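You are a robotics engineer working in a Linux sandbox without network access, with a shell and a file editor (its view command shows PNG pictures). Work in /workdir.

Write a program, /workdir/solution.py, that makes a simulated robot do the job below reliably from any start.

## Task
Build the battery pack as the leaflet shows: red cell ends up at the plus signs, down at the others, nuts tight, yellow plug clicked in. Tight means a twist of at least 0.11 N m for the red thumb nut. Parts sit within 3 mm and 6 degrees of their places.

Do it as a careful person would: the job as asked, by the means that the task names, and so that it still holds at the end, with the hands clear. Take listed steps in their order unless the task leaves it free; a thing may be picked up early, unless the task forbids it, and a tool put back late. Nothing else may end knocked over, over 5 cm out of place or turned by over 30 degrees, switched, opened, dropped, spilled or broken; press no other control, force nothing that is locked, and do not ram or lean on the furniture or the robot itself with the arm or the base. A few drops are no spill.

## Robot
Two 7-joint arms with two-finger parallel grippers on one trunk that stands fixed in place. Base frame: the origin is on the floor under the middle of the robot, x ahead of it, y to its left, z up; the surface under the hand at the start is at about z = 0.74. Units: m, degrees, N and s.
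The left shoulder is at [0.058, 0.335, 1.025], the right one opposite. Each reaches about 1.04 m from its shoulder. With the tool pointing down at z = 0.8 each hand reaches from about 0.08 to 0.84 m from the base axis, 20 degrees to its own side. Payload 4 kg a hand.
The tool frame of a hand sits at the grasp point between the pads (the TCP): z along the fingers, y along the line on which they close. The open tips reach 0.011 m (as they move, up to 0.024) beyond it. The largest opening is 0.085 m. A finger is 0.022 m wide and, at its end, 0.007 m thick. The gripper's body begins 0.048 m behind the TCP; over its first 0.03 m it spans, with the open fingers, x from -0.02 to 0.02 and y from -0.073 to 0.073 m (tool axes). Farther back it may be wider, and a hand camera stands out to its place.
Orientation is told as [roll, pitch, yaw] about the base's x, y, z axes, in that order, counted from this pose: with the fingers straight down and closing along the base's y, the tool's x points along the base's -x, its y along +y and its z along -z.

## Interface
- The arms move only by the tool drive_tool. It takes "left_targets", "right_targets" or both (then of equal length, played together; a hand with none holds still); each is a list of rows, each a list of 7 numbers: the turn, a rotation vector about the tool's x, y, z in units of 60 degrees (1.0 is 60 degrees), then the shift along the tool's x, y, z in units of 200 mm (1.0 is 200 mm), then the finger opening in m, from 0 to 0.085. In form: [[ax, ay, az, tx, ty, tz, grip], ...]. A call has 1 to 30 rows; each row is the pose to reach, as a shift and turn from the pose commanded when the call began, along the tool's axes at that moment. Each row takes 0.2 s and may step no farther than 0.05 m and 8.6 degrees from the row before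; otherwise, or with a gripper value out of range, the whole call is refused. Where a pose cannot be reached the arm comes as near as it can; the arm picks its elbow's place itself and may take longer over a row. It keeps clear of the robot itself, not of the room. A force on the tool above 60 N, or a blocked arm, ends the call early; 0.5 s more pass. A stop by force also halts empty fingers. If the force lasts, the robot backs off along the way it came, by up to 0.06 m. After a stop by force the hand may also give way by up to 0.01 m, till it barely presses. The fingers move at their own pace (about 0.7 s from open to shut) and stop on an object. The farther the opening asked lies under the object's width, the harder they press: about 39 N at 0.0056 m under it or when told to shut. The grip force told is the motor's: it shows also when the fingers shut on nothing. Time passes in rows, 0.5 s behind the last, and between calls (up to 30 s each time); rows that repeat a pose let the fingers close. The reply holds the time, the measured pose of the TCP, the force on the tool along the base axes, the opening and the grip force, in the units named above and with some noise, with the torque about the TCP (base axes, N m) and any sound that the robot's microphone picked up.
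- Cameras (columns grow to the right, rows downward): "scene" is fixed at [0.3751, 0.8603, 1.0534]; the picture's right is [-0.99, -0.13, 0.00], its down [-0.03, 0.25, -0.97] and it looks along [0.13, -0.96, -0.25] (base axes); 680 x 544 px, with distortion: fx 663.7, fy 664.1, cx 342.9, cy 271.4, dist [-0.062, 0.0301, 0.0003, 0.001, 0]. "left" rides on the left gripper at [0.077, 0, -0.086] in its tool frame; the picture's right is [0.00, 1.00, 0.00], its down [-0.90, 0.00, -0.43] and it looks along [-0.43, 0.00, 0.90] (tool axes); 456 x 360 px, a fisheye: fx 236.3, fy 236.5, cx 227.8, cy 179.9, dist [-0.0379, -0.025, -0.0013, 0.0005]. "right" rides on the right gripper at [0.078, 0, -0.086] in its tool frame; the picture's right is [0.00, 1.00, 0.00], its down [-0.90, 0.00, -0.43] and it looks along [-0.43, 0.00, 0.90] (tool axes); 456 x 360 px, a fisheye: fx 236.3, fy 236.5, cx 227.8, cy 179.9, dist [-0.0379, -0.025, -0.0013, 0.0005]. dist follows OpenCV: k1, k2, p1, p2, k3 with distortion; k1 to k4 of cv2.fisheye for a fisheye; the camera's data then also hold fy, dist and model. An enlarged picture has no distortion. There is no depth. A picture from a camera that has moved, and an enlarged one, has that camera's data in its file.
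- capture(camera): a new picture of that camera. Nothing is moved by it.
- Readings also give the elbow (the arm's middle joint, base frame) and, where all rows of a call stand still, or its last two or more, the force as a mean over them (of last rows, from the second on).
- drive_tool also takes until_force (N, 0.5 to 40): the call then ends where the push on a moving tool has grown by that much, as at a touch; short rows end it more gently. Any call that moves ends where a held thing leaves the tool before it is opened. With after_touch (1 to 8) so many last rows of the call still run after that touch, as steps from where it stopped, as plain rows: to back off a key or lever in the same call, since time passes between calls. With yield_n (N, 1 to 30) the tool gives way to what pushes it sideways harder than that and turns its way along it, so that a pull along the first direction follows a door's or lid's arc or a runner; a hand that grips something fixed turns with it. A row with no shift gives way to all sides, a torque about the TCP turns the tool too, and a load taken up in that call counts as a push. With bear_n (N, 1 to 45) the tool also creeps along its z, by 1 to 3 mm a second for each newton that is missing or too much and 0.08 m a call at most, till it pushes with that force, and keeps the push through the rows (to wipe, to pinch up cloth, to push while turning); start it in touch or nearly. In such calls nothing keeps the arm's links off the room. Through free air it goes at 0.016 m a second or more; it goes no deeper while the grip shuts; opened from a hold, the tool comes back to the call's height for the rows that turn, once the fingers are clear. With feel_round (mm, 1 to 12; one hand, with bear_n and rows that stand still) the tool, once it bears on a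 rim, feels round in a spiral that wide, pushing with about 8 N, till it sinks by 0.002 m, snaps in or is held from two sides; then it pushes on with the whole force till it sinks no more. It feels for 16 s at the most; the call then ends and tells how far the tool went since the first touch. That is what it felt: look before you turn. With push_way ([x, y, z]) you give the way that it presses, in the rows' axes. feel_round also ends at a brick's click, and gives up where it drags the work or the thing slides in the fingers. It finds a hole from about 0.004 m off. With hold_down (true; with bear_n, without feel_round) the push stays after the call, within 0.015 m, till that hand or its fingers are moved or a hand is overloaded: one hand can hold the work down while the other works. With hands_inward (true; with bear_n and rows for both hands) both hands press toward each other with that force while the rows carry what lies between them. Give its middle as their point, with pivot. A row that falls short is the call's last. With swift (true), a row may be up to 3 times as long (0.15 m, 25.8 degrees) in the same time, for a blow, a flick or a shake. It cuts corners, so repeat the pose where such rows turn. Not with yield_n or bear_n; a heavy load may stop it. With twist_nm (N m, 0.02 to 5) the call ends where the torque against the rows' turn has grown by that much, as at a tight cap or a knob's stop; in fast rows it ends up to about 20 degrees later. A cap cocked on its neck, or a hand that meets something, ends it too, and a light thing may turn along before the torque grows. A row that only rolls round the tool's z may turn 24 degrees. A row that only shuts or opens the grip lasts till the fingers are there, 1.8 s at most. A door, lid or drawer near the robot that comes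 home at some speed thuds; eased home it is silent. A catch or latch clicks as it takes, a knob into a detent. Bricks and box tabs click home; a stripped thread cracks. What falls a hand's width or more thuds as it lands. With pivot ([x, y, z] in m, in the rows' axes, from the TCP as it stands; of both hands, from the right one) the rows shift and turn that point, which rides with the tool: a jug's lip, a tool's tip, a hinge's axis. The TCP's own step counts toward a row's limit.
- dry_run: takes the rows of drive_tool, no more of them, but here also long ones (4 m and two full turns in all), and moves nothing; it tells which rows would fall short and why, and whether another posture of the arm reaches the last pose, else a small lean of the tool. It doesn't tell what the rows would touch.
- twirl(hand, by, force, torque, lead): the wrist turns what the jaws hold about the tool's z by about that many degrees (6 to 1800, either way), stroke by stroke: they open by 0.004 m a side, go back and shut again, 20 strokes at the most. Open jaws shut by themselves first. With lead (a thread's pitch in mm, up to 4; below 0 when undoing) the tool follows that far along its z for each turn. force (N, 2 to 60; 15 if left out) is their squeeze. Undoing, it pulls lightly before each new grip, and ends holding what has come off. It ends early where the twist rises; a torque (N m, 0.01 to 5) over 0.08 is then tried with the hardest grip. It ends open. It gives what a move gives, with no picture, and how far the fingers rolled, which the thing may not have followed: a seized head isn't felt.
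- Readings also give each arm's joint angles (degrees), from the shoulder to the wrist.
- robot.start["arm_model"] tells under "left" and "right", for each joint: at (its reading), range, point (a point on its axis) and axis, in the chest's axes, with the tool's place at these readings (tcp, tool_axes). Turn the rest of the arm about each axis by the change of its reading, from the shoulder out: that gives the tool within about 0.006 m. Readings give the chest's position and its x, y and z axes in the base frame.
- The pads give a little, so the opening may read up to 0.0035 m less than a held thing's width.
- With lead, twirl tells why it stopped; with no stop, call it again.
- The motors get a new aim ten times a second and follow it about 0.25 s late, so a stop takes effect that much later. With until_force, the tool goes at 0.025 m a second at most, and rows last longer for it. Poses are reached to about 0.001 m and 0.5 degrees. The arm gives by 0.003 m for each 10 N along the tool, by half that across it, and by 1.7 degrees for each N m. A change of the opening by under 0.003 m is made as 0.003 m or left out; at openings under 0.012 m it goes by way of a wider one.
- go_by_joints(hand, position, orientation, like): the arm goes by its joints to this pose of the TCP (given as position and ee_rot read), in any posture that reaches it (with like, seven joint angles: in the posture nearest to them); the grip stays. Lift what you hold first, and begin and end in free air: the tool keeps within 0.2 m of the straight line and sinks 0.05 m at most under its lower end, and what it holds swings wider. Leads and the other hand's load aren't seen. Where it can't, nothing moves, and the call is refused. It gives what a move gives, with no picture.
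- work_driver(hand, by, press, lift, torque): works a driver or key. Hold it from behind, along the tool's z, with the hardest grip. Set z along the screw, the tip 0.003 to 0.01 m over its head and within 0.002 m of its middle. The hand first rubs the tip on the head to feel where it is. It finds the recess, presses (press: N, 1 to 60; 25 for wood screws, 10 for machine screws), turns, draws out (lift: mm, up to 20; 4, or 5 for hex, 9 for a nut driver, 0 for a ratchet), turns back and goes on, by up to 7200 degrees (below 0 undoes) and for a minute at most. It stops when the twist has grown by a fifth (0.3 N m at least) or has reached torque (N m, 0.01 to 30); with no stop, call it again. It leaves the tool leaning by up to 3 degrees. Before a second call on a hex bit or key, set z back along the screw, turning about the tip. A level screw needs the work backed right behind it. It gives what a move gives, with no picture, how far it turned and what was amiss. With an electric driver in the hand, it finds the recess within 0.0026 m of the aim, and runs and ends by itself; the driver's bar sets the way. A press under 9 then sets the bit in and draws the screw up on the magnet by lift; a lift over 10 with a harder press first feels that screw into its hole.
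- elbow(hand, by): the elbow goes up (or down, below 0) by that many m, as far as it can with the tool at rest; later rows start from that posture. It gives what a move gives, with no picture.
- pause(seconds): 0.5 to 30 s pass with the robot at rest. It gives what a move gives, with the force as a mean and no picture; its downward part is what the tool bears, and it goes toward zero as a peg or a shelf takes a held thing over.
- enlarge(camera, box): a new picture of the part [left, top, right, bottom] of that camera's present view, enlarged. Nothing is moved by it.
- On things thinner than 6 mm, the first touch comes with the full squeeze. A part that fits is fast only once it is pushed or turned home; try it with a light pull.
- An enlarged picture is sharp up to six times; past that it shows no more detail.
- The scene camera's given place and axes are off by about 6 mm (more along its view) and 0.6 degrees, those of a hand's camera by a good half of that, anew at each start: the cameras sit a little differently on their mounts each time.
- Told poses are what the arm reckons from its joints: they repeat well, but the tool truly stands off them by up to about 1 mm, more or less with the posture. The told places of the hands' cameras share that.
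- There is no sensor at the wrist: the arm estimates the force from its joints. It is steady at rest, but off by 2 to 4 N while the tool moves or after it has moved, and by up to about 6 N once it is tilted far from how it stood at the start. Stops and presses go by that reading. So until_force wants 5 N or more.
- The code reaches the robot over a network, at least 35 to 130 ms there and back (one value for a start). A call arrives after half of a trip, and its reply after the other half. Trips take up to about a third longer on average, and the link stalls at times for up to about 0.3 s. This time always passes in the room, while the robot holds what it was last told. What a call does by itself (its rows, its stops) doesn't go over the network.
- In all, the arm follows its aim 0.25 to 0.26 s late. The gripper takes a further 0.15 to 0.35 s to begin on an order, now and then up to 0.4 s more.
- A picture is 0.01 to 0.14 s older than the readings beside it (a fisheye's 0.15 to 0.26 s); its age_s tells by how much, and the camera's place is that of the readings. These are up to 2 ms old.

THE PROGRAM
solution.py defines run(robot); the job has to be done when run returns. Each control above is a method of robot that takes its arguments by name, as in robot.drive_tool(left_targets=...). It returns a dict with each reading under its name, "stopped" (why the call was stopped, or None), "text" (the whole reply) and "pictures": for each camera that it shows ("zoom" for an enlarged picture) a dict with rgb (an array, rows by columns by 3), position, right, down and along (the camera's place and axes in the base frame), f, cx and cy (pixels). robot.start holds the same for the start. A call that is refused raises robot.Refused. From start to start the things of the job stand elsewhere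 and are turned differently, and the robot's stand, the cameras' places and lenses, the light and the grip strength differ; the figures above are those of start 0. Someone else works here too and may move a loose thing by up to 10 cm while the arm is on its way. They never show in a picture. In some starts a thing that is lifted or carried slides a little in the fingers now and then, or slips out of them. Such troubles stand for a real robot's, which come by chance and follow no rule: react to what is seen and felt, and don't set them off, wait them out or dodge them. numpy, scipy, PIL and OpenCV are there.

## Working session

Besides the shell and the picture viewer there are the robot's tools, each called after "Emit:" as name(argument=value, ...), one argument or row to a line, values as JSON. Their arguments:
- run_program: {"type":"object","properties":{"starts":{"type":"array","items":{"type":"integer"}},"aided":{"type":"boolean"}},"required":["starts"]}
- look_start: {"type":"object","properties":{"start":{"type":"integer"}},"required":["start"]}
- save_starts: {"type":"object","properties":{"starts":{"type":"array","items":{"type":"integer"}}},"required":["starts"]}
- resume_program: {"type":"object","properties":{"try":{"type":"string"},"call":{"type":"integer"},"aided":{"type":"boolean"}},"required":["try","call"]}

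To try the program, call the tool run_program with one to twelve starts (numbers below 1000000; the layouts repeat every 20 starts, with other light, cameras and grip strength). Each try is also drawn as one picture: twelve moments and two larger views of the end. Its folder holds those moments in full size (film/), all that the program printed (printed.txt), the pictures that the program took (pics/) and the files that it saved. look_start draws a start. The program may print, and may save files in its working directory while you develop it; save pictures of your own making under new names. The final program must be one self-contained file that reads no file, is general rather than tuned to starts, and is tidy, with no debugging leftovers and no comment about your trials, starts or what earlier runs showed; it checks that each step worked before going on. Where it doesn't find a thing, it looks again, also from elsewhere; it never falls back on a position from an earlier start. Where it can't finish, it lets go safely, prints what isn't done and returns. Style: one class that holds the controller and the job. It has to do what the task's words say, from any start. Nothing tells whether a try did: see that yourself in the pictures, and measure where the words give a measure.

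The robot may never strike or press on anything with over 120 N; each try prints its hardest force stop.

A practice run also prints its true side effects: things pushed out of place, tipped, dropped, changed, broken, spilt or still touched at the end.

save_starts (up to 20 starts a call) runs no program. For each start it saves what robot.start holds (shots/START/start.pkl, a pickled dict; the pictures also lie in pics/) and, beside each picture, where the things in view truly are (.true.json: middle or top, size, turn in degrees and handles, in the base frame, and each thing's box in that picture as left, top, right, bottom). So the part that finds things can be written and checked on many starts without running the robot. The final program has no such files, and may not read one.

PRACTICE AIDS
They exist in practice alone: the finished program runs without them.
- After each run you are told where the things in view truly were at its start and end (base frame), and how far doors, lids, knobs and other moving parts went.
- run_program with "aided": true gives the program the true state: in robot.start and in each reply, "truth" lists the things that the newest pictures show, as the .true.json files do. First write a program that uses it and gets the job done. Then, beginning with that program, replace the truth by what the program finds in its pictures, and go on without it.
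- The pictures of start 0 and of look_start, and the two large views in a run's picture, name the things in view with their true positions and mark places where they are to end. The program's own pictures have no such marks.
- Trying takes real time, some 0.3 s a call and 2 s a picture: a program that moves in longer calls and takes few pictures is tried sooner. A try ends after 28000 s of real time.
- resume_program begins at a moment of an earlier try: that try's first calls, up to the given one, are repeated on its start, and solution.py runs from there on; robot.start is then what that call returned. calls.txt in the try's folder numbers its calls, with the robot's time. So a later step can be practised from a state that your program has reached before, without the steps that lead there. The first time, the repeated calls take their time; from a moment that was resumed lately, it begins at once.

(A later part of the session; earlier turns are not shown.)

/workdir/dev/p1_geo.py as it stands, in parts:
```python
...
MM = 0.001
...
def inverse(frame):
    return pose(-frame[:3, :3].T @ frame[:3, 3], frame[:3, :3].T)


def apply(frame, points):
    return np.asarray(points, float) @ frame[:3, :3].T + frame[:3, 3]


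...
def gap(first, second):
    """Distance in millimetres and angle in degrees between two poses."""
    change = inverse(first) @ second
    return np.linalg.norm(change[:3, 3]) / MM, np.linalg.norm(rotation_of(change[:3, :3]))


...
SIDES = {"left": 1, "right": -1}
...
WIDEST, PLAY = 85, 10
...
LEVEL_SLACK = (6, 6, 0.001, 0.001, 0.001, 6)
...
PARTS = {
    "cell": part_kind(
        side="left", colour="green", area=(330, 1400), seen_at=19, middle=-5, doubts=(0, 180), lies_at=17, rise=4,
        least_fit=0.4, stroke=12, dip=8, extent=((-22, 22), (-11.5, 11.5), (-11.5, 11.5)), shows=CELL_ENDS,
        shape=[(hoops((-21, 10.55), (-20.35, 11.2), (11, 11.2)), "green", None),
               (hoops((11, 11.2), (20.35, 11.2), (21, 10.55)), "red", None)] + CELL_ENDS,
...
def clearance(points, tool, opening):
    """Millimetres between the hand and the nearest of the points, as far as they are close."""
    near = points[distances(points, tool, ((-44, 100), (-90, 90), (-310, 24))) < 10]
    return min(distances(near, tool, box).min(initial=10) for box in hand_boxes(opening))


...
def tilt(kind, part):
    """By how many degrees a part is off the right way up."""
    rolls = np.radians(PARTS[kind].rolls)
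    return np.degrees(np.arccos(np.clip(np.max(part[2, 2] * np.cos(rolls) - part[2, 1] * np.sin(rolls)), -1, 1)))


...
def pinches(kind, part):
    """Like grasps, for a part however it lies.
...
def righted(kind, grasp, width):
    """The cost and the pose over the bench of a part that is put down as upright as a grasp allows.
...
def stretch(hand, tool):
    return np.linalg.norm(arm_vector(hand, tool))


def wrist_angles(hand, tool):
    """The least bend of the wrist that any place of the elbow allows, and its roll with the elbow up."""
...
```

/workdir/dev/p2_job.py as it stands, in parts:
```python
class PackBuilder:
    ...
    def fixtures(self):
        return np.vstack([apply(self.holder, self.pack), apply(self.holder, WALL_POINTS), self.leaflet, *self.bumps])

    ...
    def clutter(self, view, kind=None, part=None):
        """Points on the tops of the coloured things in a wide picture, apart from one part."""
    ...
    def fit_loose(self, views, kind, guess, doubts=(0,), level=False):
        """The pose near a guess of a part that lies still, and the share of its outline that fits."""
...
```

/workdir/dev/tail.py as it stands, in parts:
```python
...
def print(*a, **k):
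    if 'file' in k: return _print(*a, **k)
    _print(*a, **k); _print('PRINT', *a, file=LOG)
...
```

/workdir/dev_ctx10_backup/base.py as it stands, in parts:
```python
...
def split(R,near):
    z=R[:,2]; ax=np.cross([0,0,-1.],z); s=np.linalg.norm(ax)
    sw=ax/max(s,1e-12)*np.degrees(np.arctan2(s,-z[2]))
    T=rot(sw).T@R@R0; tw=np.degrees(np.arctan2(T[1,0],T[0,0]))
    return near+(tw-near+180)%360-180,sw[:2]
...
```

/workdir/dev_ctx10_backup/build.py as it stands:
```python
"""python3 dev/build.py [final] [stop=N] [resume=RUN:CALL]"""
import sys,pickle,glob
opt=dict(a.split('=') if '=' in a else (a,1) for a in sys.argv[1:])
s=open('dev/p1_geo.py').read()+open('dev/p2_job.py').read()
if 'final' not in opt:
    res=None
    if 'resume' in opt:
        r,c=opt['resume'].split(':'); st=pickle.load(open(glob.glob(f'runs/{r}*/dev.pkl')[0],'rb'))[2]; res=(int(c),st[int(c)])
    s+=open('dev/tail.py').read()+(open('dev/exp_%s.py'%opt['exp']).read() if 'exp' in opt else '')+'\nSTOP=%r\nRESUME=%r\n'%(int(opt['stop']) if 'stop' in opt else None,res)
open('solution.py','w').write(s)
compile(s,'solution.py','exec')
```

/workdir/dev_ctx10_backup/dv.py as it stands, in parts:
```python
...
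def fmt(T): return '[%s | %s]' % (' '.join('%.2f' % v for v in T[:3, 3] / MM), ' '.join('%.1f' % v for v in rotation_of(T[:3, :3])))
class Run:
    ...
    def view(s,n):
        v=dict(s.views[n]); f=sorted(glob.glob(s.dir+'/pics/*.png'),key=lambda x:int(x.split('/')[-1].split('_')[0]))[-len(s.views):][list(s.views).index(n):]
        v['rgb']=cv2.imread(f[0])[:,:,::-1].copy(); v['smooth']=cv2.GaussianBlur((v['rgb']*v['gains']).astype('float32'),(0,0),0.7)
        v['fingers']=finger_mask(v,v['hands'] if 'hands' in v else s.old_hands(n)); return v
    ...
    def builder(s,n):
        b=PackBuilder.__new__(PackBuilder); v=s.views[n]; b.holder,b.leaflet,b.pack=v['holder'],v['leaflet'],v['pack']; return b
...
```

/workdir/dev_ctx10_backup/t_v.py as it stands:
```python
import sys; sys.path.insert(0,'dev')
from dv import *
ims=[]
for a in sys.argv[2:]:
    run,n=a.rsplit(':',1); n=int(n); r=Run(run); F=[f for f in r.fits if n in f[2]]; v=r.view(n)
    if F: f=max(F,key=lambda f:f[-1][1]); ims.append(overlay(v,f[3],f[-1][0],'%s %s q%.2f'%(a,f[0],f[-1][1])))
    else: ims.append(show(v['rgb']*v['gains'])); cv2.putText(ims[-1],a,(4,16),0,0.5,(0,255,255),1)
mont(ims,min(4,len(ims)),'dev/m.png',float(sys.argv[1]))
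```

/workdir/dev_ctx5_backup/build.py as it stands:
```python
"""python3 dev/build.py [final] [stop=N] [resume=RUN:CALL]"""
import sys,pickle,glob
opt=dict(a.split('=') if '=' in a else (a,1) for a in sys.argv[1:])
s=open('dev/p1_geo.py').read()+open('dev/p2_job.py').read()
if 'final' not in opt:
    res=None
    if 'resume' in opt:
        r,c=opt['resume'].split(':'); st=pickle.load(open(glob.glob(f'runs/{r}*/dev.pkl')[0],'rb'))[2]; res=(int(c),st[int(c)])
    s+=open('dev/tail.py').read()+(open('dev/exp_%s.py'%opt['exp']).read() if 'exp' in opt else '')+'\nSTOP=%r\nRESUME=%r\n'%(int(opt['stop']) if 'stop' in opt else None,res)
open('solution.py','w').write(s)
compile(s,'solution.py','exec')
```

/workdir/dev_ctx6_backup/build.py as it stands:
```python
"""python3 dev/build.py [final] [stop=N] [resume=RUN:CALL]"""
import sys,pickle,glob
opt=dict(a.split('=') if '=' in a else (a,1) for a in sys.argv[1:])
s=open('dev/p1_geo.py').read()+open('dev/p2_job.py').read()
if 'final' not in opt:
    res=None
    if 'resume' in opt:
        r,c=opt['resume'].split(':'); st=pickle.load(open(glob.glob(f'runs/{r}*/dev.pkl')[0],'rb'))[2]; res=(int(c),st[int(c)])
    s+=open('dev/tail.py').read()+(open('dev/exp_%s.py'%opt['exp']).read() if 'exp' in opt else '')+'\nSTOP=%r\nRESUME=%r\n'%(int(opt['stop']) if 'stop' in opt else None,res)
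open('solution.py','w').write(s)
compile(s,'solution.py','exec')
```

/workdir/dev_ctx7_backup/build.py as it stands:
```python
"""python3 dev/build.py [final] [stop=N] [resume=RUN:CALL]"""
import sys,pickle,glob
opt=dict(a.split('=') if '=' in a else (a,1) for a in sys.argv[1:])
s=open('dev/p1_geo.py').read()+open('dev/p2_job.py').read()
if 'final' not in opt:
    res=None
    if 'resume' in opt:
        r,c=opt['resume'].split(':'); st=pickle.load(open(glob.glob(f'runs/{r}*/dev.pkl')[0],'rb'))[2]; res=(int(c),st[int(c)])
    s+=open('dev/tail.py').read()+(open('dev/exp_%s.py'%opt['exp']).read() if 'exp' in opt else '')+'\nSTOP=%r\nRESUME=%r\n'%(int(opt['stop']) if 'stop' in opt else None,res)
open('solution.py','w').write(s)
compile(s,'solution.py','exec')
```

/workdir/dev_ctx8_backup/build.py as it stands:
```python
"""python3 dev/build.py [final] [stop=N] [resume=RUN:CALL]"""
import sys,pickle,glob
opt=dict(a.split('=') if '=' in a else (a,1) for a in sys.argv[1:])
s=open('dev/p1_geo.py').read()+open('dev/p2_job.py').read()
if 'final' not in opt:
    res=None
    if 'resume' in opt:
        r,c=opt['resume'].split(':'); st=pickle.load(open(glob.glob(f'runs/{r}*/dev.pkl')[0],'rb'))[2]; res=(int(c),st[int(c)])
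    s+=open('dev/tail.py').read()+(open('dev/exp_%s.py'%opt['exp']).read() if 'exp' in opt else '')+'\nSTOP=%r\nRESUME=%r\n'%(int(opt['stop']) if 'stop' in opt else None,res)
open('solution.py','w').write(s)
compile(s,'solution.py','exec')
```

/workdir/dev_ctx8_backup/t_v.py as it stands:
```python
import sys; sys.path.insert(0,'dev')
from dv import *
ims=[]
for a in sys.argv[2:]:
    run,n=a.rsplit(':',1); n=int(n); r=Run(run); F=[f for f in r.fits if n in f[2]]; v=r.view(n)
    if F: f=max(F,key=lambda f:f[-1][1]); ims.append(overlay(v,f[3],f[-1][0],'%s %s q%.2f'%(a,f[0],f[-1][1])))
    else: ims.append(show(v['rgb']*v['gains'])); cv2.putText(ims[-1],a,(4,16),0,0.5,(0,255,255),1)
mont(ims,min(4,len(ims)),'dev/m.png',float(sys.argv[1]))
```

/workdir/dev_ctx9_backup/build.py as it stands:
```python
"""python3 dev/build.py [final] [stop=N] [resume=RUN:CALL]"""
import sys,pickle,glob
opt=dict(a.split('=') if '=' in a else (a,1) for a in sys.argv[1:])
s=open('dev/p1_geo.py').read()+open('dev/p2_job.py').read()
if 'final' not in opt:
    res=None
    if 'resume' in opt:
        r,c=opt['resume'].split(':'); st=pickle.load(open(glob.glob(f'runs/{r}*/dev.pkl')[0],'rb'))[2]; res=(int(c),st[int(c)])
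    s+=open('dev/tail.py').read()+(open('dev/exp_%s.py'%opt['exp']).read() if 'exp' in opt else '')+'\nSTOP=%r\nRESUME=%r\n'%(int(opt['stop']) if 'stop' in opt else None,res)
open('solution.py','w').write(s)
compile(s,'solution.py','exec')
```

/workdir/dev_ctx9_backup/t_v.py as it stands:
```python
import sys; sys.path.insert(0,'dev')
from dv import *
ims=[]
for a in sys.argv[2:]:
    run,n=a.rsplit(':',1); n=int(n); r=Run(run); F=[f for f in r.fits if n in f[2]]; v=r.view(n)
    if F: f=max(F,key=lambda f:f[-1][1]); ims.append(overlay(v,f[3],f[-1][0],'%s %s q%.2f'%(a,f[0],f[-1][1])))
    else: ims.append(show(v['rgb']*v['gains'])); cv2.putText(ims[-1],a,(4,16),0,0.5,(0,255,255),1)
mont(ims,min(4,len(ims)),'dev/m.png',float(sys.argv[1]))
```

```bash
cd /workdir && python3 dev/build.py exp=drop
```

```text
(no output)
```

Emit:
run_program(
  starts=[1301,1304,1306,1308,1310,1312,1314,1317],
  aided=true,
)

```text
start 1301: the program ran to its end; ended at 2024 s after 921 calls; force stops 0; side effects: none; picture: runs/029_start1301/film.png
truly, at the start (base frame, m): green cell middle [0.368, 0.306, 0.759], turned -100.0 degrees; green cell middle [0.36, 0.264, 0.759], turned -100.0 degrees; green cell middle [0.353, 0.223, 0.759], turned -100.0 degrees; green cell middle [0.346, 0.181, 0.759], turned -100.0 degrees; green cell middle [0.339, 0.14, 0.759], turned -100.0 degrees; green cell middle [0.331, 0.099, 0.759], turned -100.0 degrees; grey cell frame middle [0.312, -0.19, 0.747], turned -106.0 degrees; copper link middle [0.536, -0.166, 0.748], turned 136.0 degrees; copper link middle [0.579, -0.387, 0.748], turned -96.0 degrees; copper link middle [0.497, -0.413, 0.748], turned 79.0 degrees; blue pack cover middle [0.47, -0.273, 0.747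], turned 166.0 degrees; red thumb nut middle [0.506, 0.365, 0.746], turned -36.0 degrees; red thumb nut middle [0.476, 0.285, 0.746], turned -147.0 degrees; yellow arming plug middle [0.463, 0.166, 0.746], turned -8.0 degrees; leaflet middle [0.694, -0.022, 0.873], turned -95.0 degrees; plug rest middle [0.497, 0.209, 0.746], turned -95.0 degrees
truly, at the end (base frame, m): green cell middle [0.466, -0.065, 0.771], turned 91.0 degrees; green cell middle [0.471, -0.013, 0.771], turned -4.0 degrees; green cell middle [0.475, 0.039, 0.771], turned -2.0 degrees; green cell middle [0.469, -0.039, 0.771], turned 169.0 degrees; green cell middle [0.472, 0.013, 0.771], turned 177.0 degrees; green cell middle [0.476, 0.064, 0.771], turned 174.0 degrees; grey cell frame middle [0.471, 0.0, 0.791], turned -95.0 degrees; copper link middle [0.376, -0.004, 0.749], turned -3.0 degrees; blue pack cover middle [0.471, 0.0, 0.805], turned -94.0 degrees; red thumb nut middle [0.464, -0.092, 0.818], turned -96.0 degrees; red thumb nut middle [0.478, 0.092, 0.818], turned -163.0 degrees; yellow arming plug middle [0.462, -0.116, 0.77], turned 86.0 degrees; folded yellow club t-shirt middle [0.385, 0.674, 0.771], turned -93.0 degrees; cell board middle [0.35, 0.203, 0.745], turned -100.0 degrees; folded yellow club t-shirt middle [0.389, 0.678, 0.75], turned -96.0 degrees; plug rest middle [0.497, 0.209, 0.746], turned -95.0 degrees
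FAILED link
The pack is built.

start 1304: the program ran to its end; ended at 1922 s after 896 calls; force stops 0; side effects: none; picture: runs/029_start1304/film.png
truly, at the start (base frame, m): green cell middle [0.364, 0.281, 0.759], turned -97.0 degrees; green cell middle [0.359, 0.239, 0.759], turned -97.0 degrees; green cell middle [0.354, 0.198, 0.759], turned -97.0 degrees; green cell middle [0.349, 0.156, 0.759], turned -97.0 degrees; green cell middle [0.344, 0.114, 0.759], turned -97.0 degrees; green cell middle [0.339, 0.072, 0.759], turned -97.0 degrees; grey cell frame middle [0.306, -0.235, 0.747], turned -86.0 degrees; copper link middle [0.555, 0.13, 0.748], turned 165.0 degrees; copper link middle [0.335, -0.069, 0.748], turned -124.0 degrees; copper link middle [0.489, -0.258, 0.748], turned -21.0 degrees; blue pack cover middle [0.395, -0.313, 0.747], turned -86.0 degrees; red thumb nut middle [0.525, 0.44, 0.746], turned -20.0 degrees; red thumb nut middle [0.487, 0.283, 0.746], turned -123.0 degrees; yellow arming plug middle [0.44, 0.243, 0.746], turned 72.0 degrees; leaflet middle [0.678, -0.098, 0.873], turned -96.0 degrees; cell holder middle [0.451, -0.033, 0.784], turned -96.0 degrees
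truly, at the end (base frame, m): green cell middle [0.446, -0.086, 0.771], turned -6.0 degrees; green cell middle [0.451, -0.035, 0.771], turned -6.0 degrees; green cell middle [0.457, 0.017, 0.771], turned -6.0 degrees; green cell middle [0.448, -0.06, 0.771], turned -107.0 degrees; green cell middle [0.459, 0.043, 0.771], turned -2.0 degrees; green cell middle [0.454, -0.008, 0.771], turned -76.0 degrees; grey cell frame middle [0.453, -0.021, 0.791], turned -96.0 degrees; blue pack cover middle [0.453, -0.021, 0.805], turned 84.0 degrees; red thumb nut middle [0.443, -0.113, 0.818], turned -172.0 degrees; red thumb nut middle [0.462, 0.07, 0.818], turned -109.0 degrees; yellow arming plug middle [0.44, -0.136, 0.77], turned 84.0 degrees; folded yellow club t-shirt middle [0.385, 0.655, 0.771], turned -95.0 degrees; folded yellow club t-shirt middle [0.388, 0.659, 0.75], turned -97.0 degrees; cell board middle [0.351, 0.177, 0.745], turned -97.0 degrees; plug rest middle [0.484, 0.187, 0.746], turned -96.0 degrees; damper middle [0.23, -0.765, 0.8], turned -96.0 degrees
The pack is built.

start 1306: the program ran to its end; ended at 1749 s after 834 calls; force stops 0; side effects: none; picture: runs/029_start1306/film.png
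truly, at the start (base frame, m): green cell middle [0.397, 0.406, 0.759], turned -74.0 degrees; green cell middle [0.408, 0.365, 0.759], turned -74.0 degrees; green cell middle [0.419, 0.325, 0.759], turned -74.0 degrees; green cell middle [0.431, 0.284, 0.759], turned -74.0 degrees; green cell middle [0.442, 0.244, 0.759], turned -74.0 degrees; green cell middle [0.453, 0.203, 0.759], turned -74.0 degrees; grey cell frame middle [0.502, -0.112, 0.747], turned 119.0 degrees; copper link middle [0.801, -0.196, 0.748], turned 37.0 degrees; copper link middle [0.674, -0.064, 0.748], turned -74.0 degrees; copper link middle [0.693, -0.263, 0.748], turned 100.0 degrees; blue pack cover middle [0.577, -0.322, 0.747], turned 114.0 degrees; red thumb nut middle [0.537, 0.501, 0.746], turned 23.0 degrees; red thumb nut middle [0.626, 0.268, 0.746], turned -8.0 degrees; yellow arming plug middle [0.624, 0.316, 0.746], turned -36.0 degrees; cell board middle [0.425, 0.305, 0.745], turned -74.0 degrees; plug rest middle [0.569, 0.272, 0.746], turned -84.0 degrees
truly, at the end (base frame, m): green cell middle [0.59, -0.003, 0.771], turned -15.0 degrees; green cell middle [0.584, 0.049, 0.771], turned 6.0 degrees; green cell middle [0.578, 0.1, 0.771], turned 9.0 degrees; green cell middle [0.587, 0.023, 0.771], turned 176.0 degrees; green cell middle [0.581, 0.075, 0.771], turned -84.0 degrees; green cell middle [0.576, 0.127, 0.771], turned -151.0 degrees; grey cell frame middle [0.583, 0.061, 0.791], turned 96.0 degrees; blue pack cover middle [0.583, 0.062, 0.805], turned -84.0 degrees; red thumb nut middle [0.593, -0.03, 0.818], turned 25.0 degrees; red thumb nut middle [0.573, 0.153, 0.818], turned -92.0 degrees; yellow arming plug middle [0.596, -0.053, 0.77], turned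 -83.0 degrees; cell board middle [0.424, 0.304, 0.745], turned -74.0 degrees; plug rest middle [0.569, 0.272, 0.746], turned -84.0 degrees; damper middle [0.461, -0.719, 0.8], turned -84.0 degrees; damper middle [0.524, -0.712, 0.8], turned -84.0 degrees; red coil spring middle [0.615, -0.689, 0.769], turned -84.0 degrees
The pack is built.

start 1308: the program ran to its end; ended at 1760 s after 826 calls; force stops 0; side effects: none; picture: runs/029_start1308/film.png
truly, at the start (base frame, m): green cell middle [0.448, 0.28, 0.759], turned -101.0 degrees; green cell middle [0.44, 0.239, 0.759], turned -101.0 degrees; green cell middle [0.431, 0.198, 0.759], turned -101.0 degrees; green cell middle [0.423, 0.156, 0.759], turned -101.0 degrees; green cell middle [0.415, 0.115, 0.759], turned -101.0 degrees; green cell middle [0.407, 0.074, 0.759], turned -101.0 degrees; grey cell frame middle [0.424, -0.113, 0.747], turned -105.0 degrees; copper link middle [0.429, -0.272, 0.748], turned 4.0 degrees; copper link middle [0.606, -0.396, 0.748], turned 53.0 degrees; copper link middle [0.628, -0.083, 0.748], turned 22.0 degrees; blue pack cover middle [0.423, -0.433, 0.747], turned -130.0 degrees; red thumb nut middle [0.668, 0.279, 0.746], turned 16.0 degrees; red thumb nut middle [0.535, 0.2, 0.746], turned -68.0 degrees; yellow arming plug middle [0.515, 0.14, 0.746], turned 114.0 degrees; cell board middle [0.427, 0.177, 0.745], turned -101.0 degrees; plug rest middle [0.568, 0.134, 0.746], turned -94.0 degrees
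truly, at the end (base frame, m): green cell middle [0.54, -0.14, 0.771], turned 163.0 degrees; green cell middle [0.543, -0.088, 0.771], turned -3.0 degrees; green cell middle [0.547, -0.036, 0.771], turned 3.0 degrees; green cell middle [0.542, -0.114, 0.771], turned 176.0 degrees; green cell middle [0.545, -0.062, 0.771], turned 176.0 degrees; green cell middle [0.549, -0.01, 0.771], turned -135.0 degrees; grey cell frame middle [0.544, -0.074, 0.791], turned -94.0 degrees; blue pack cover middle [0.544, -0.075, 0.805], turned -94.0 degrees; red thumb nut middle [0.538, -0.167, 0.818], turned -20.0 degrees; red thumb nut middle [0.55, 0.017, 0.818], turned -158.0 degrees; yellow arming plug middle [0.536, -0.19, 0.77], turned 86.0 degrees; folded yellow club t-shirt middle [0.451, 0.599, 0.771], turned -93.0 degrees; cell board middle [0.427, 0.177, 0.745], turned -101.0 degrees; plug rest middle [0.568, 0.134, 0.746], turned -94.0 degrees
The pack is built.

start 1310: the program ran to its end; ended at 1775 s after 840 calls; force stops 0; side effects: none; picture: runs/029_start1310/film.png
truly, at the start (base frame, m): green cell middle [0.364, 0.342, 0.759], turned -80.0 degrees; green cell middle [0.371, 0.3, 0.759], turned -80.0 degrees; green cell middle [0.379, 0.259, 0.759], turned -80.0 degrees; green cell middle [0.386, 0.218, 0.759], turned -80.0 degrees; green cell middle [0.393, 0.176, 0.759], turned -80.0 degrees; green cell middle [0.4, 0.135, 0.759], turned -80.0 degrees; grey cell frame middle [0.431, -0.187, 0.747], turned -81.0 degrees; copper link middle [0.609, -0.355, 0.748], turned 2.0 degrees; copper link middle [0.393, -0.021, 0.748], turned -112.0 degrees; blue pack cover middle [0.532, -0.269, 0.747], turned -85.0 degrees;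 red thumb nut middle [0.441, 0.423, 0.746], turned -92.0 degrees; red thumb nut middle [0.492, 0.328, 0.746], turned -156.0 degrees; yellow arming plug middle [0.467, 0.249, 0.746], turned 24.0 degrees; cell holder middle [0.537, 0.01, 0.784], turned -85.0 degrees; leaflet middle [0.701, 0.051, 0.873], turned -85.0 degrees; folded yellow club t-shirt middle [0.336, 0.671, 0.771], turned -83.0 degrees
truly, at the end (base frame, m): green cell middle [0.543, -0.043, 0.771], turned 7.0 degrees; green cell middle [0.538, 0.009, 0.771], turned -54.0 degrees; green cell middle [0.533, 0.061, 0.771], turned -125.0 degrees; green cell middle [0.54, -0.017, 0.771], turned -172.0 degrees; green cell middle [0.535, 0.035, 0.771], turned -176.0 degrees; green cell middle [0.531, 0.087, 0.771], turned 7.0 degrees; grey cell frame middle [0.537, 0.022, 0.791], turned -84.0 degrees; blue pack cover middle [0.537, 0.022, 0.805], turned -85.0 degrees; red thumb nut middle [0.546, -0.069, 0.818], turned -53.0 degrees; red thumb nut middle [0.528, 0.114, 0.818], turned 169.0 degrees; yellow arming plug middle [0.548, -0.093, 0.77], turned -84.0 degrees; cell board middle [0.382, 0.238, 0.745], turned -80.0 degrees; folded yellow club t-shirt middle [0.336, 0.671, 0.771], turned -83.0 degrees; plug rest middle [0.526, 0.232, 0.746], turned -85.0 degrees; damper middle [0.402, -0.757, 0.8], turned -85.0 degrees; damper middle [0.466, -0.751, 0.8], turned -85.0 degrees
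The pack is built.

start 1312: the program ran to its end; ended at 1703 s after 749 calls; force stops 0; side effects: none; picture: runs/029_start1312/film.png
truly, at the start (base frame, m): green cell middle [0.533, 0.295, 0.759], turned -85.0 degrees; green cell middle [0.537, 0.253, 0.759], turned -85.0 degrees; green cell middle [0.54, 0.212, 0.759], turned -85.0 degrees; green cell middle [0.544, 0.17, 0.759], turned -85.0 degrees; green cell middle [0.548, 0.128, 0.759], turned -85.0 degrees; green cell middle [0.552, 0.086, 0.759], turned -85.0 degrees; grey cell frame middle [0.597, -0.304, 0.747], turned 100.0 degrees; copper link middle [0.781, -0.265, 0.748], turned 142.0 degrees; copper link middle [0.746, 0.025, 0.748], turned 29.0 degrees; copper link middle [0.708, -0.327, 0.748], turned 73.0 degrees; blue pack cover middle [0.832, -0.456, 0.747], turned -159.0 degrees; red thumb nut middle [0.692, 0.258, 0.746], turned 65.0 degrees; red thumb nut middle [0.609, 0.262, 0.746], turned -63.0 degrees; yellow arming plug middle [0.74, 0.139, 0.746], turned 137.0 degrees; cell board middle [0.542, 0.191, 0.745], turned -85.0 degrees; cell holder middle [0.681, -0.046, 0.784], turned -85.0 degrees
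truly, at the end (base frame, m): green cell middle [0.686, -0.098, 0.771], turned 5.0 degrees; green cell middle [0.682, -0.047, 0.771], turned 5.0 degrees; green cell middle [0.677, 0.005, 0.771], turned 6.0 degrees; green cell middle [0.684, -0.073, 0.772], turned -176.0 degrees; green cell middle [0.679, -0.021, 0.771], turned -174.0 degrees; green cell middle [0.675, 0.031, 0.771], turned -174.0 degrees; grey cell frame middle [0.68, -0.034, 0.791], turned 96.0 degrees; blue pack cover middle [0.68, -0.033, 0.805], turned -85.0 degrees; red thumb nut middle [0.672, 0.058, 0.818], turned 46.0 degrees; red thumb nut middle [0.689, -0.125, 0.818], turned -68.0 degrees; yellow arming plug middle [0.691, -0.149, 0.77], turned -84.0 degrees; folded yellow club t-shirt middle [0.481, 0.616, 0.771], turned -83.0 degrees; folded yellow club t-shirt middle [0.483, 0.62, 0.75], turned -86.0 degrees; cell board middle [0.542, 0.191, 0.745], turned -85.0 degrees
The pack is built.

start 1314: the program ran to its end; ended at 1726 s after 796 calls; force stops 0; side effects: none; picture: runs/029_start1314/film.png
truly, at the start (base frame, m): green cell middle [0.562, 0.259, 0.759], turned -92.0 degrees; green cell middle [0.561, 0.217, 0.759], turned -92.0 degrees; green cell middle [0.559, 0.175, 0.759], turned -92.0 degrees; green cell middle [0.557, 0.133, 0.759], turned -92.0 degrees; green cell middle [0.556, 0.091, 0.759], turned -92.0 degrees; green cell middle [0.554, 0.049, 0.759], turned -92.0 degrees; grey cell frame middle [0.458, -0.303, 0.747], turned -92.0 degrees; copper link middle [0.492, -0.064, 0.748], turned 24.0 degrees; copper link middle [0.726, -0.178, 0.748], turned 51.0 degrees; copper link middle [0.53, -0.249, 0.748], turned 61.0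 degrees; blue pack cover middle [0.679, -0.337, 0.747], turned 69.0 degrees; red thumb nut middle [0.751, 0.271, 0.746], turned 71.0 degrees; red thumb nut middle [0.757, 0.176, 0.746], turned 61.0 degrees; yellow arming plug middle [0.741, 0.096, 0.746], turned -60.0 degrees; cell holder middle [0.64, -0.092, 0.784], turned -96.0 degrees; cell board middle [0.558, 0.154, 0.745], turned -92.0 degrees
truly, at the end (base frame, m): green cell middle [0.635, -0.145, 0.771], turned -6.0 degrees; green cell middle [0.641, -0.093, 0.771], turned -5.0 degrees; green cell middle [0.646, -0.041, 0.771], turned -65.0 degrees; green cell middle [0.637, -0.119, 0.771], turned 167.0 degrees; green cell middle [0.643, -0.068, 0.771], turned -17.0 degrees; green cell middle [0.649, -0.016, 0.771], turned 103.0 degrees; grey cell frame middle [0.642, -0.08, 0.791], turned -96.0 degrees; blue pack cover middle [0.642, -0.08, 0.805], turned 84.0 degrees; red thumb nut middle [0.632, -0.172, 0.818], turned -177.0 degrees; red thumb nut middle [0.652, 0.011, 0.818], turned 32.0 degrees; yellow arming plug middle [0.629, -0.196, 0.77], turned -96.0 degrees; folded yellow club t-shirt middle [0.577, 0.596, 0.771], turned -95.0 degrees; cell board middle [0.558, 0.154, 0.745], turned -92.0 degrees; damper middle [0.353, -0.816, 0.8], turned -96.0 degrees; damper middle [0.417, -0.823, 0.8], turned -96.0 degrees
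The pack is built.

start 1317: the program ran to its end; ended at 1959 s after 926 calls; force stops 0; side effects: none; picture: runs/029_start1317/film.png
truly, at the start (base frame, m): green cell middle [0.525, 0.289, 0.759], turned -96.0 degrees; green cell middle [0.52, 0.248, 0.759], turned -96.0 degrees; green cell middle [0.515, 0.206, 0.759], turned -96.0 degrees; green cell middle [0.51, 0.164, 0.759], turned -96.0 degrees; green cell middle [0.506, 0.122, 0.759], turned -96.0 degrees; green cell middle [0.501, 0.081, 0.759], turned -96.0 degrees; grey cell frame middle [0.524, -0.451, 0.747], turned 93.0 degrees; copper link middle [0.457, -0.121, 0.748], turned -180.0 degrees; copper link middle [0.425, -0.282, 0.748], turned 95.0 degrees; copper link middle [0.423, -0.177, 0.748], turned 85.0 degrees; blue pack cover middle [0.687, -0.422, 0.747], turned 179.0 degrees; red thumb nut middle [0.713, 0.343, 0.746], turned 104.0 degrees; red thumb nut middle [0.639, 0.254, 0.746], turned 116.0 degrees; yellow arming plug middle [0.594, 0.087, 0.746], turned 89.0 degrees; cell board middle [0.513, 0.185, 0.745], turned -96.0 degrees; cell holder middle [0.585, -0.096, 0.784], turned -92.0 degrees
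truly, at the end (base frame, m): green cell middle [0.584, -0.149, 0.771], turned -3.0 degrees; green cell middle [0.586, -0.097, 0.771], turned -80.0 degrees; green cell middle [0.588, -0.045, 0.771], turned 7.0 degrees; green cell middle [0.585, -0.123, 0.771], turned 1.0 degrees; green cell middle [0.587, -0.071, 0.771], turned 159.0 degrees; green cell middle [0.589, -0.019, 0.771], turned -167.0 degrees; grey cell frame middle [0.586, -0.084, 0.791], turned 88.0 degrees; blue pack cover middle [0.587, -0.084, 0.805], turned -92.0 degrees; red thumb nut middle [0.583, -0.176, 0.818], turned 0.0 degrees; red thumb nut middle [0.59, 0.008, 0.818], turned 86.0 degrees; yellow arming plug middle [0.582, -0.2, 0.77], turned 88.0 degrees; folded yellow club t-shirt middle [0.474, 0.586, 0.771], turned -91.0 degrees; folded yellow club t-shirt middle [0.477, 0.59, 0.75], turned -94.0 degrees; cell board middle [0.512, 0.184, 0.745], turned -96.0 degrees
The pack is built.
```

```bash
cd /workdir && cat runs/029_*/log.txt | grep -c "^DROP"; cat runs/029_*/log.txt | grep "^PRINT" | grep -v slipped | sort | uniq -c | sort -rn; f=runs/029_start1301/log.txt; e=$(grep -n "^FAILED" $f | cut -d: -f1); s=$(grep -n "=== STEP" $f | cut -d: -f1 | awk -v e=$e '$1<e' | tail -1); sed -n "${s},${e}p" $f | grep -v "travel\|set_fing\|fit fit_fallen\|settle" | cut -c1-170 | head -70
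```

```text
74
      8 PRINT The pack is built.
      4 PRINT Trouble: the link is no longer where it was.
      2 PRINT Trouble: the cover can't be made out in the right hand.
      1 PRINT Trouble: the right arm was dropped.
      1 PRINT Trouble: the left hand missed the cell.
      1 PRINT Trouble: the left hand met something on its way to the plug.
=== STEP link [52.00 0.00 53.00 | 0.0 0.0 0.0] after call 474 t 830 cpu 38
   fit locate feat [476, 478] x1 q 1.00 [470.10 1.05 740.34 | -0.0 0.0 -94.5] d [0.09 0.08 0.00 | 0.0 0.0 0.1]
   spot link 480 []
   spot link 482 ['[495.93 -409.16 740.35 | 0.0 0.0 79.9]']
   spot link 484 ['[496.61 -409.56 740.35 | 0.0 0.0 78.8]']
PICK link [497.23 -411.33 740.35 | -0.0 -0.0 -101.3] right cost 13.6 [0.00 0.00 31.50 | 0.0 0.0 0.0]
   fit pick link [490] x1 q 0.99 [497.42 -411.35 740.47 | 0.4 0.3 -101.3] d [-0.02 0.19 0.11 | 0.1 0.4 -0.0]
491 t854 close_on<pick<fetch r 6 [ 497.6 -411.3  791.3] [0.0, 0.0, -101.4] F [-1.1, 1.7, -1.3] T [-0.33, -0.23, 0.08] o21.2 J(21 46 49 107 -47 49 131) 
493 t856 close_on<pick<fetch r 6 [ 496.9 -411.5  772.3] [0.1, 0.0, -101.4] F [-1.6, 0.1, -1.7] T [-0.06, -0.24, 0.01] o21.6 J(19 48 47 108 -49 46 133) 
   TRUE copper link [412.  60.   8.] yaw 174 tilt 0 [0.74, 0.755]
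495 t859 lift<pick<fetch r 4 [ 497.9 -411.3  798. ] [0.1, 0.0, -101.4] F [-1.1, 1.6, -2.4] T [-0.29, -0.24, -0.16] o12.0 J(21 46 50 107 -46 50 131) 
DROP link right [240.99 -79.97 38.00 | 0.1 -0.0 -3.6]
   TRUE copper link [ 260. -117.    9.] yaw 208 tilt 118 [0.736, 0.762]
PRINT Trouble: the link slipped out of the right hand.
   spot link 500 ['[332.12 -248.46 740.35 | 0.0 0.0 113.2]']
   spot link 502 ['[332.11 -249.48 740.35 | 0.0 0.0 114.1]']
PICK link [326.71 -251.33 753.01 | 74.5 112.3 62.8] left cost 104.2 [-0.01 11.02 -1.78 | -91.8 -91.8 -51.3]
   fit pick link [511] x1 q 0.85 [327.99 -251.57 753.01 | 74.7 112.1 62.6] d [-0.71 0.57 0.93 | 0.0 -0.3 0.2]
512 t890 close_on<pick<relay<fetch l 6 [ 331.6 -250.   783.1] [0.3, 0.2, 23.0] F [0.1, 0.8, 1.8] T [-0.09, 0.18, 0.02] o57.1 J(42 79 -77 56 74 86 60) 
515 t894 close_on<pick<relay<fetch l 6 [ 331.7 -250.   762.9] [-0.3, -0.2, 22.5] F [-0.4, 1.8, 0.4] T [-0.45, 0.03, 0.06] o57.1 J(42 80 -76 58 75 83 60) 
517 t897 lift<pick<relay<fetch l 4 [ 332.5 -250.   789.2] [-0.3, -0.2, 22.5] F [-0.9, 1.5, -2.1] T [-0.41, 0.04, -0.19] o46.8 J(42 79 -78 57 74 86 60) 
520 t910 put_down<relay<fetch l 10 [375.4   9.9 764.9] [-0.2, -31.9, -94.5] F [0.0, 0.5, 2.6] T [-0.13, 0.12, 0.14] o46.8 J(-4 54 -44 122 45 5 -152) 
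   TRUE copper link [ 12. -95.   9.] yaw 90 tilt 118 [0.736, 0.762]
522 t914 lift<put_down<relay<fetch l 6 [376.2  10.2 805.4] [-0.1, -31.9, -94.4] F [-0.4, 1.0, -1.0] T [-0.4, 0.23, 0.08] o56.7 J(-9 51 -52 121 41 12 -151) 
   spot link 525 ['[372.28 -1.82 740.35 | -0.0 0.0 -3.8]']
   spot link 527 ['[373.46 -1.45 740.35 | -0.0 0.0 -5.9]']
PICK link [373.53 3.96 753.01 | 121.5 -4.7 -2.6] left cost 104.2 [0.00 11.02 -1.78 | -91.8 91.8 51.3]
   fit pick link [536] x7 q 0.37 [375.34 3.82 753.01 | 121.5 -5.1 -2.8] d [1.81 -0.00 -0.00 | -0.0 -0.3 0.2]
PRINT Trouble: the link is no longer where it was.
   spot link 539 ['[374.19 -0.90 740.35 | -0.0 0.0 -3.8]']
   spot link 541 ['[372.74 -0.83 740.35 | -0.0 0.0 -4.2]']
PICK link [373.39 4.04 753.01 | 121.5 -4.6 -2.6] right cost 104.2 [0.00 11.03 -1.78 | -91.8 -91.8 -51.3]
   fit pick link [549] x7 q 0.70 [373.54 4.38 753.01 | 121.5 -4.6 -2.6] d [0.12 -0.18 -0.30 | -0.0 -0.0 0.0]
550 t968 close_on<pick<relay<fetch r 6 [373.3   0.  782.8] [-0.1, -0.1, -94.2] F [-0.1, 1.5, -2.3] T [-0.24, -0.08, -0.03] o57.1 J(82 53 59 105 -56 56 88) 
552 t971 close_on<pick<relay<fetch r 5 [373.4   0.  762.9] [-0.1, -0.1, -94.7] F [-0.9, 0.5, -1.0] T [-0.21, -0.22, 0.03] o57.1 J(81 56 58 106 -59 55 89) 
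554 t974 lift<pick<relay<fetch r 4 [373.6   0.7 788.5] [-0.1, -0.1, -94.3] F [-0.7, 0.3, -1.0] T [-0.1, -0.2, 0.1] o46.8 J(83 53 60 105 -56 58 88) 
556 t980 put_down<relay<fetch r 10 [375.1   9.9 764.2] [0.2, -31.9, -94.4] F [0.0, 2.0, -0.2] T [-0.36, -0.04, 0.21] o46.8 J(84 74 63 73 -36 85 60) 
558 t983 lift<put_down<relay<fetch r 6 [375.    9.2 804. ] [0.2, -31.8, -94.4] F [1.3, 2.2, 0.2] T [-0.33, 0.1, -0.14] o56.7 J(85 70 65 73 -34 88 61) 
   spot link 560 ['[374.19 -2.93 740.35 | -0.0 0.0 -5.0]']
   spot link 562 ['[374.47 -2.55 740.35 | -0.0 0.0 -3.7]']
PICK link [375.05 2.53 753.00 | 121.5 -5.4 -3.0] left cost 104.3 [-0.00 11.03 -1.78 | -91.8 91.8 51.4]
   fit pick link [571] x7 q 0.37 [376.78 1.95 753.00 | 121.4 -6.0 -3.4] d [1.77 0.23 0.37 | 0.0 -0.5 0.3]
PRINT Trouble: the link is no longer where it was.
   spot link 574 ['[374.21 -3.47 740.35 | -0.0 0.0 -5.6]']
   spot link 576 ['[375.79 -3.28 740.35 | -0.0 0.0 -8.1]']
PICK link [375.22 2.33 753.00 | 121.5 -5.3 -3.0] left cost 104.3 [-0.00 11.03 -1.78 | -91.8 91.8 51.3]
   fit pick link [585] x7 q 0.38 [376.63 1.75 753.00 | 121.5 -5.8 -3.3] d [1.46 0.24 0.38 | 0.0 -0.4 0.3]
PRINT Trouble: the link is no longer where it was.
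   spot link 588 ['[374.82 -2.94 740.35 | -0.0 0.0 -6.2]']
   spot link 590 ['[374.08 -2.18 740.35 | -0.0 0.0 -4.1]']
PICK link [374.85 2.50 753.00 | 121.5 -5.4 -3.0] left cost 104.3 [-0.00 11.03 -1.77 | -91.8 91.8 51.4]
   fit pick link [599] x7 q 0.37 [376.68 1.80 753.00 | 121.4 -6.1 -3.5] d [1.89 0.28 0.45 | 0.0 -0.6 0.4]
PRINT Trouble: the link is no longer where it was.
FAILED link
```

```bash
cd /workdir && export OMP_NUM_THREADS=1 && cat > dev/t_rel.py <<'E'
import sys; sys.path.insert(0,'dev')
from dv import *
r=Run(sys.argv[1]); kind=sys.argv[2]
for a in sys.argv[3:]:
    nw,npick=map(int,a.split(','))
    b=r.builder(nw); b.bumps=[]; b.misses=[]
    part=[f for f in r.fits if npick in f[2]][0][4]
    obs=b.clutter(r.view(nw),kind,part); print('part',fmt(inverse(b.holder)@part), 'tilt',tilt(kind,part))
    rows=[]
    for hand in SIDES:
        for g,w,c in pinches(kind,part):
            tool=part@g; rc=righted(kind,g,w)[0]
            rows.append((c+rc,hand,w,'c %.0f right %.0f'%(c,rc),'z',tool[:3,2].round(2),'reach %.3f'%stretch(hand,tool),'bend %.0f roll %.0f'%wrist_angles(hand,tool),'room %.1f fix %.1f'%(clearance(obs,tool,w+PLAY),clearance(b.fixtures(),tool,w+PLAY))))
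    for x in sorted(rows,key=lambda x:x[0])[:10]: print('%.0f'%x[0],*x[1:])
E
python3 dev/t_rel.py 029:1301 link 505,511 530,536; python3 dev/t_v.py 0.7 029:1301:530 029:1301:536 029:1301:549 029:1301:505
```

```text
part [262.87 -123.12 12.66 | 34.7 -142.3 -79.6] tilt 121.58038669595011
99 left 47 c 30 right 69 z [-0.75 -0.32 -0.57] reach 0.713 bend 89 roll 108 room 3.6 fix 10.0
99 right 47 c 30 right 69 z [-0.75 -0.32 -0.57] reach 0.560 bend 88 roll 167 room 3.6 fix 10.0
104 left 47 c 6 right 98 z [-0. -0. -1.] reach 0.647 bend 61 roll 77 room 10.0 fix 10.0
104 left 47 c 6 right 98 z [-0. -0. -1.] reach 0.647 bend 61 roll 103 room 10.0 fix 10.0
104 right 47 c 6 right 98 z [-0. -0. -1.] reach 0.290 bend 11 roll 171 room 10.0 fix 10.0
104 right 47 c 6 right 98 z [-0. -0. -1.] reach 0.290 bend 11 roll 9 room 10.0 fix 10.0
107 left 47 c 16 right 91 z [ 0.39  0.16 -0.91] reach 0.654 bend 64 roll 127 room 10.0 fix 10.0
107 right 47 c 16 right 91 z [ 0.39  0.16 -0.91] reach 0.155 bend -51 roll 171 room 10.0 fix 10.0
108 left 47 c 16 right 92 z [-0. -0. -1.] reach 0.647 bend 61 roll 77 room 10.0 fix 10.0
108 left 47 c 16 right 92 z [-0. -0. -1.] reach 0.647 bend 61 roll 103 room 10.0 fix 10.0
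part [4.69 -96.50 12.66 | 91.8 91.9 51.4] tilt 121.60589965642428
99 left 47 c 30 right 69 z [ 0.06  0.82 -0.57] reach 0.676 bend 102 roll 169 room 8.3 fix 8.3
99 right 47 c 30 right 69 z [ 0.06  0.82 -0.57] reach 0.313 bend -17 roll 176 room 8.3 fix 8.3
104 left 47 c 6 right 98 z [ 0. -0. -1.] reach 0.463 bend 34 roll 147 room 10.0 fix 10.0
104 left 47 c 6 right 98 z [ 0. -0. -1.] reach 0.463 bend 34 roll 33 room 10.0 fix 10.0
104 right 47 c 6 right 98 z [ 0. -0. -1.] reach 0.462 bend 34 roll 24 room 10.0 fix 10.0
104 right 47 c 6 right 98 z [ 0. -0. -1.] reach 0.462 bend 34 roll 156 room 10.0 fix 10.0
107 left 47 c 16 right 91 z [-0.03 -0.42 -0.91] reach 0.384 bend 8 roll 116 room 9.1 fix 9.1
107 right 47 c 16 right 91 z [-0.03 -0.42 -0.91] reach 0.570 bend 67 roll 172 room 9.1 fix 9.1
108 left 47 c 16 right 92 z [ 0. -0. -1.] reach 0.463 bend 34 roll 147 room 10.0 fix 10.0
108 left 47 c 16 right 92 z [ 0. -0. -1.] reach 0.463 bend 34 roll 33 room 10.0 fix 10.0<string>:462: RuntimeWarning: invalid value encountered in arccos
```

View /workdir/dev/m.png

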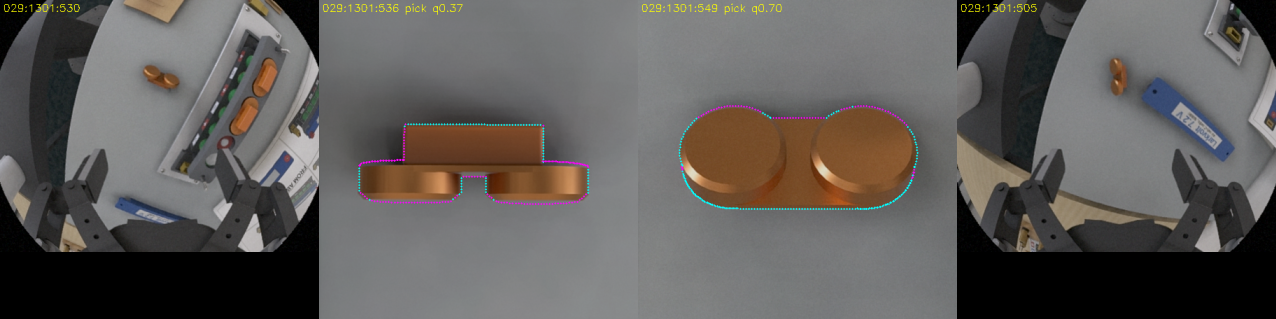

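```bash
cd /workdir && export OMP_NUM_THREADS=1 && cat > dev/t_lv.py <<'E'
import sys,glob; sys.path.insert(0,'dev')
from dv import *
for d in sorted(glob.glob('runs/02[679]_*')):
    r=Run(d[5:8]+':'+d.split('start')[1])
    for who,name,ns,shape,start,slack,axes,reaches,res in r.fits:
        if who=='pick' and slack==LEVEL_SLACK:
            b=r.builder(ns[0]); views=[r.view(n) for n in ns]; c=PARTS[name].centre
            p,q=b.fit_loose(views,name,start)
            print(name,d[5:],ns,'tilt %.0f'%tilt(name,start),'level %.2f free %.2f'%(res[1],q),'dc',((apply(p,c)-apply(res[0],c))/MM).round(1),'ang %.0f'%gap(p,res[0])[1])
E
python3 dev/t_lv.py | sort
```

```text
cover 029_start1304 [674, 675] tilt 180 level 0.69 free 0.72 dc [ 0.2 -1.9 -5. ] ang 1
frame 029_start1304 [462, 463] tilt 30 level 0.94 free 0.94 dc [ 0.  -0.1 -0.1] ang 1
link 029_start1301 [511] tilt 122 level 0.85 free 0.93 dc [-0.5 -0.3  1.3] ang 2
link 029_start1301 [536] tilt 122 level 0.37 free 0.65 dc [ 0.  -0.9  1.2] ang 4
link 029_start1301 [549] tilt 122 level 0.70 free 0.95 dc [-0.1 -0.4 -0.5] ang 2
link 029_start1301 [571] tilt 122 level 0.37 free 0.65 dc [ 0.  -0.8  1.2] ang 4
link 029_start1301 [585] tilt 122 level 0.38 free 0.66 dc [ 0.  -0.7  1. ] ang 4
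link 029_start1301 [599] tilt 122 level 0.37 free 0.65 dc [ 0.  -0.9  1.4] ang 5
nut 027_start1205 [574] tilt 90 level 0.76 free 0.84 dc [-0.3  1.   4.1] ang 5
nut 027_start1217 [507] tilt 90 level 0.76 free 0.71 dc [ 0.7 -0.3 -0.7] ang 2
nut 029_start1310 [706] tilt 180 level 0.82 free 0.83 dc [0.2 0.3 1.4] ang 2
nut 029_start1310 [730] tilt 90 level 0.80 free 0.87 dc [ 0.1 -0.8  3.7] ang 5
nut 029_start1312 [622] tilt 90 level 0.47 free 0.71 dc [-1.6  0.3  5. ] ang 7
nut 029_start1317 [746] tilt 90 level 0.60 free 0.74 dc [-0.7  1.5  1.9] ang 3
plug 027_start1205 [651] tilt 56 level 0.23 free 0.38 dc [ 3.2 -0.9 -1. ] ang 17
plug 027_start1217 [581] tilt 56 level 0.26 free 0.40 dc [ 3.8 -1.  -1.6] ang 17
plug 029_start1301 [781] tilt 58 level 0.65 free 0.67 dc [-0.   0.2 -0.3] ang 3
plug 029_start1301 [812] tilt 90 level 0.94 free 0.94 dc [0.1 0.2 0.6] ang 0
plug 029_start1301 [865] tilt 90 level 0.92 free 0.95 dc [-0.6  0.3  0.7] ang 0
plug 029_start1308 [778] tilt 23 level 0.73 free 0.93 dc [-0.2  0.1 -0.5] ang 1
plug 029_start1317 [850] tilt 90 level 0.75 free 0.82 dc [1.1 0.1 1.6] ang 8
plug 029_start1317 [873] tilt 90 level 0.96 free 0.96 dc [ 0.1  0.  -0.2] ang 0
```

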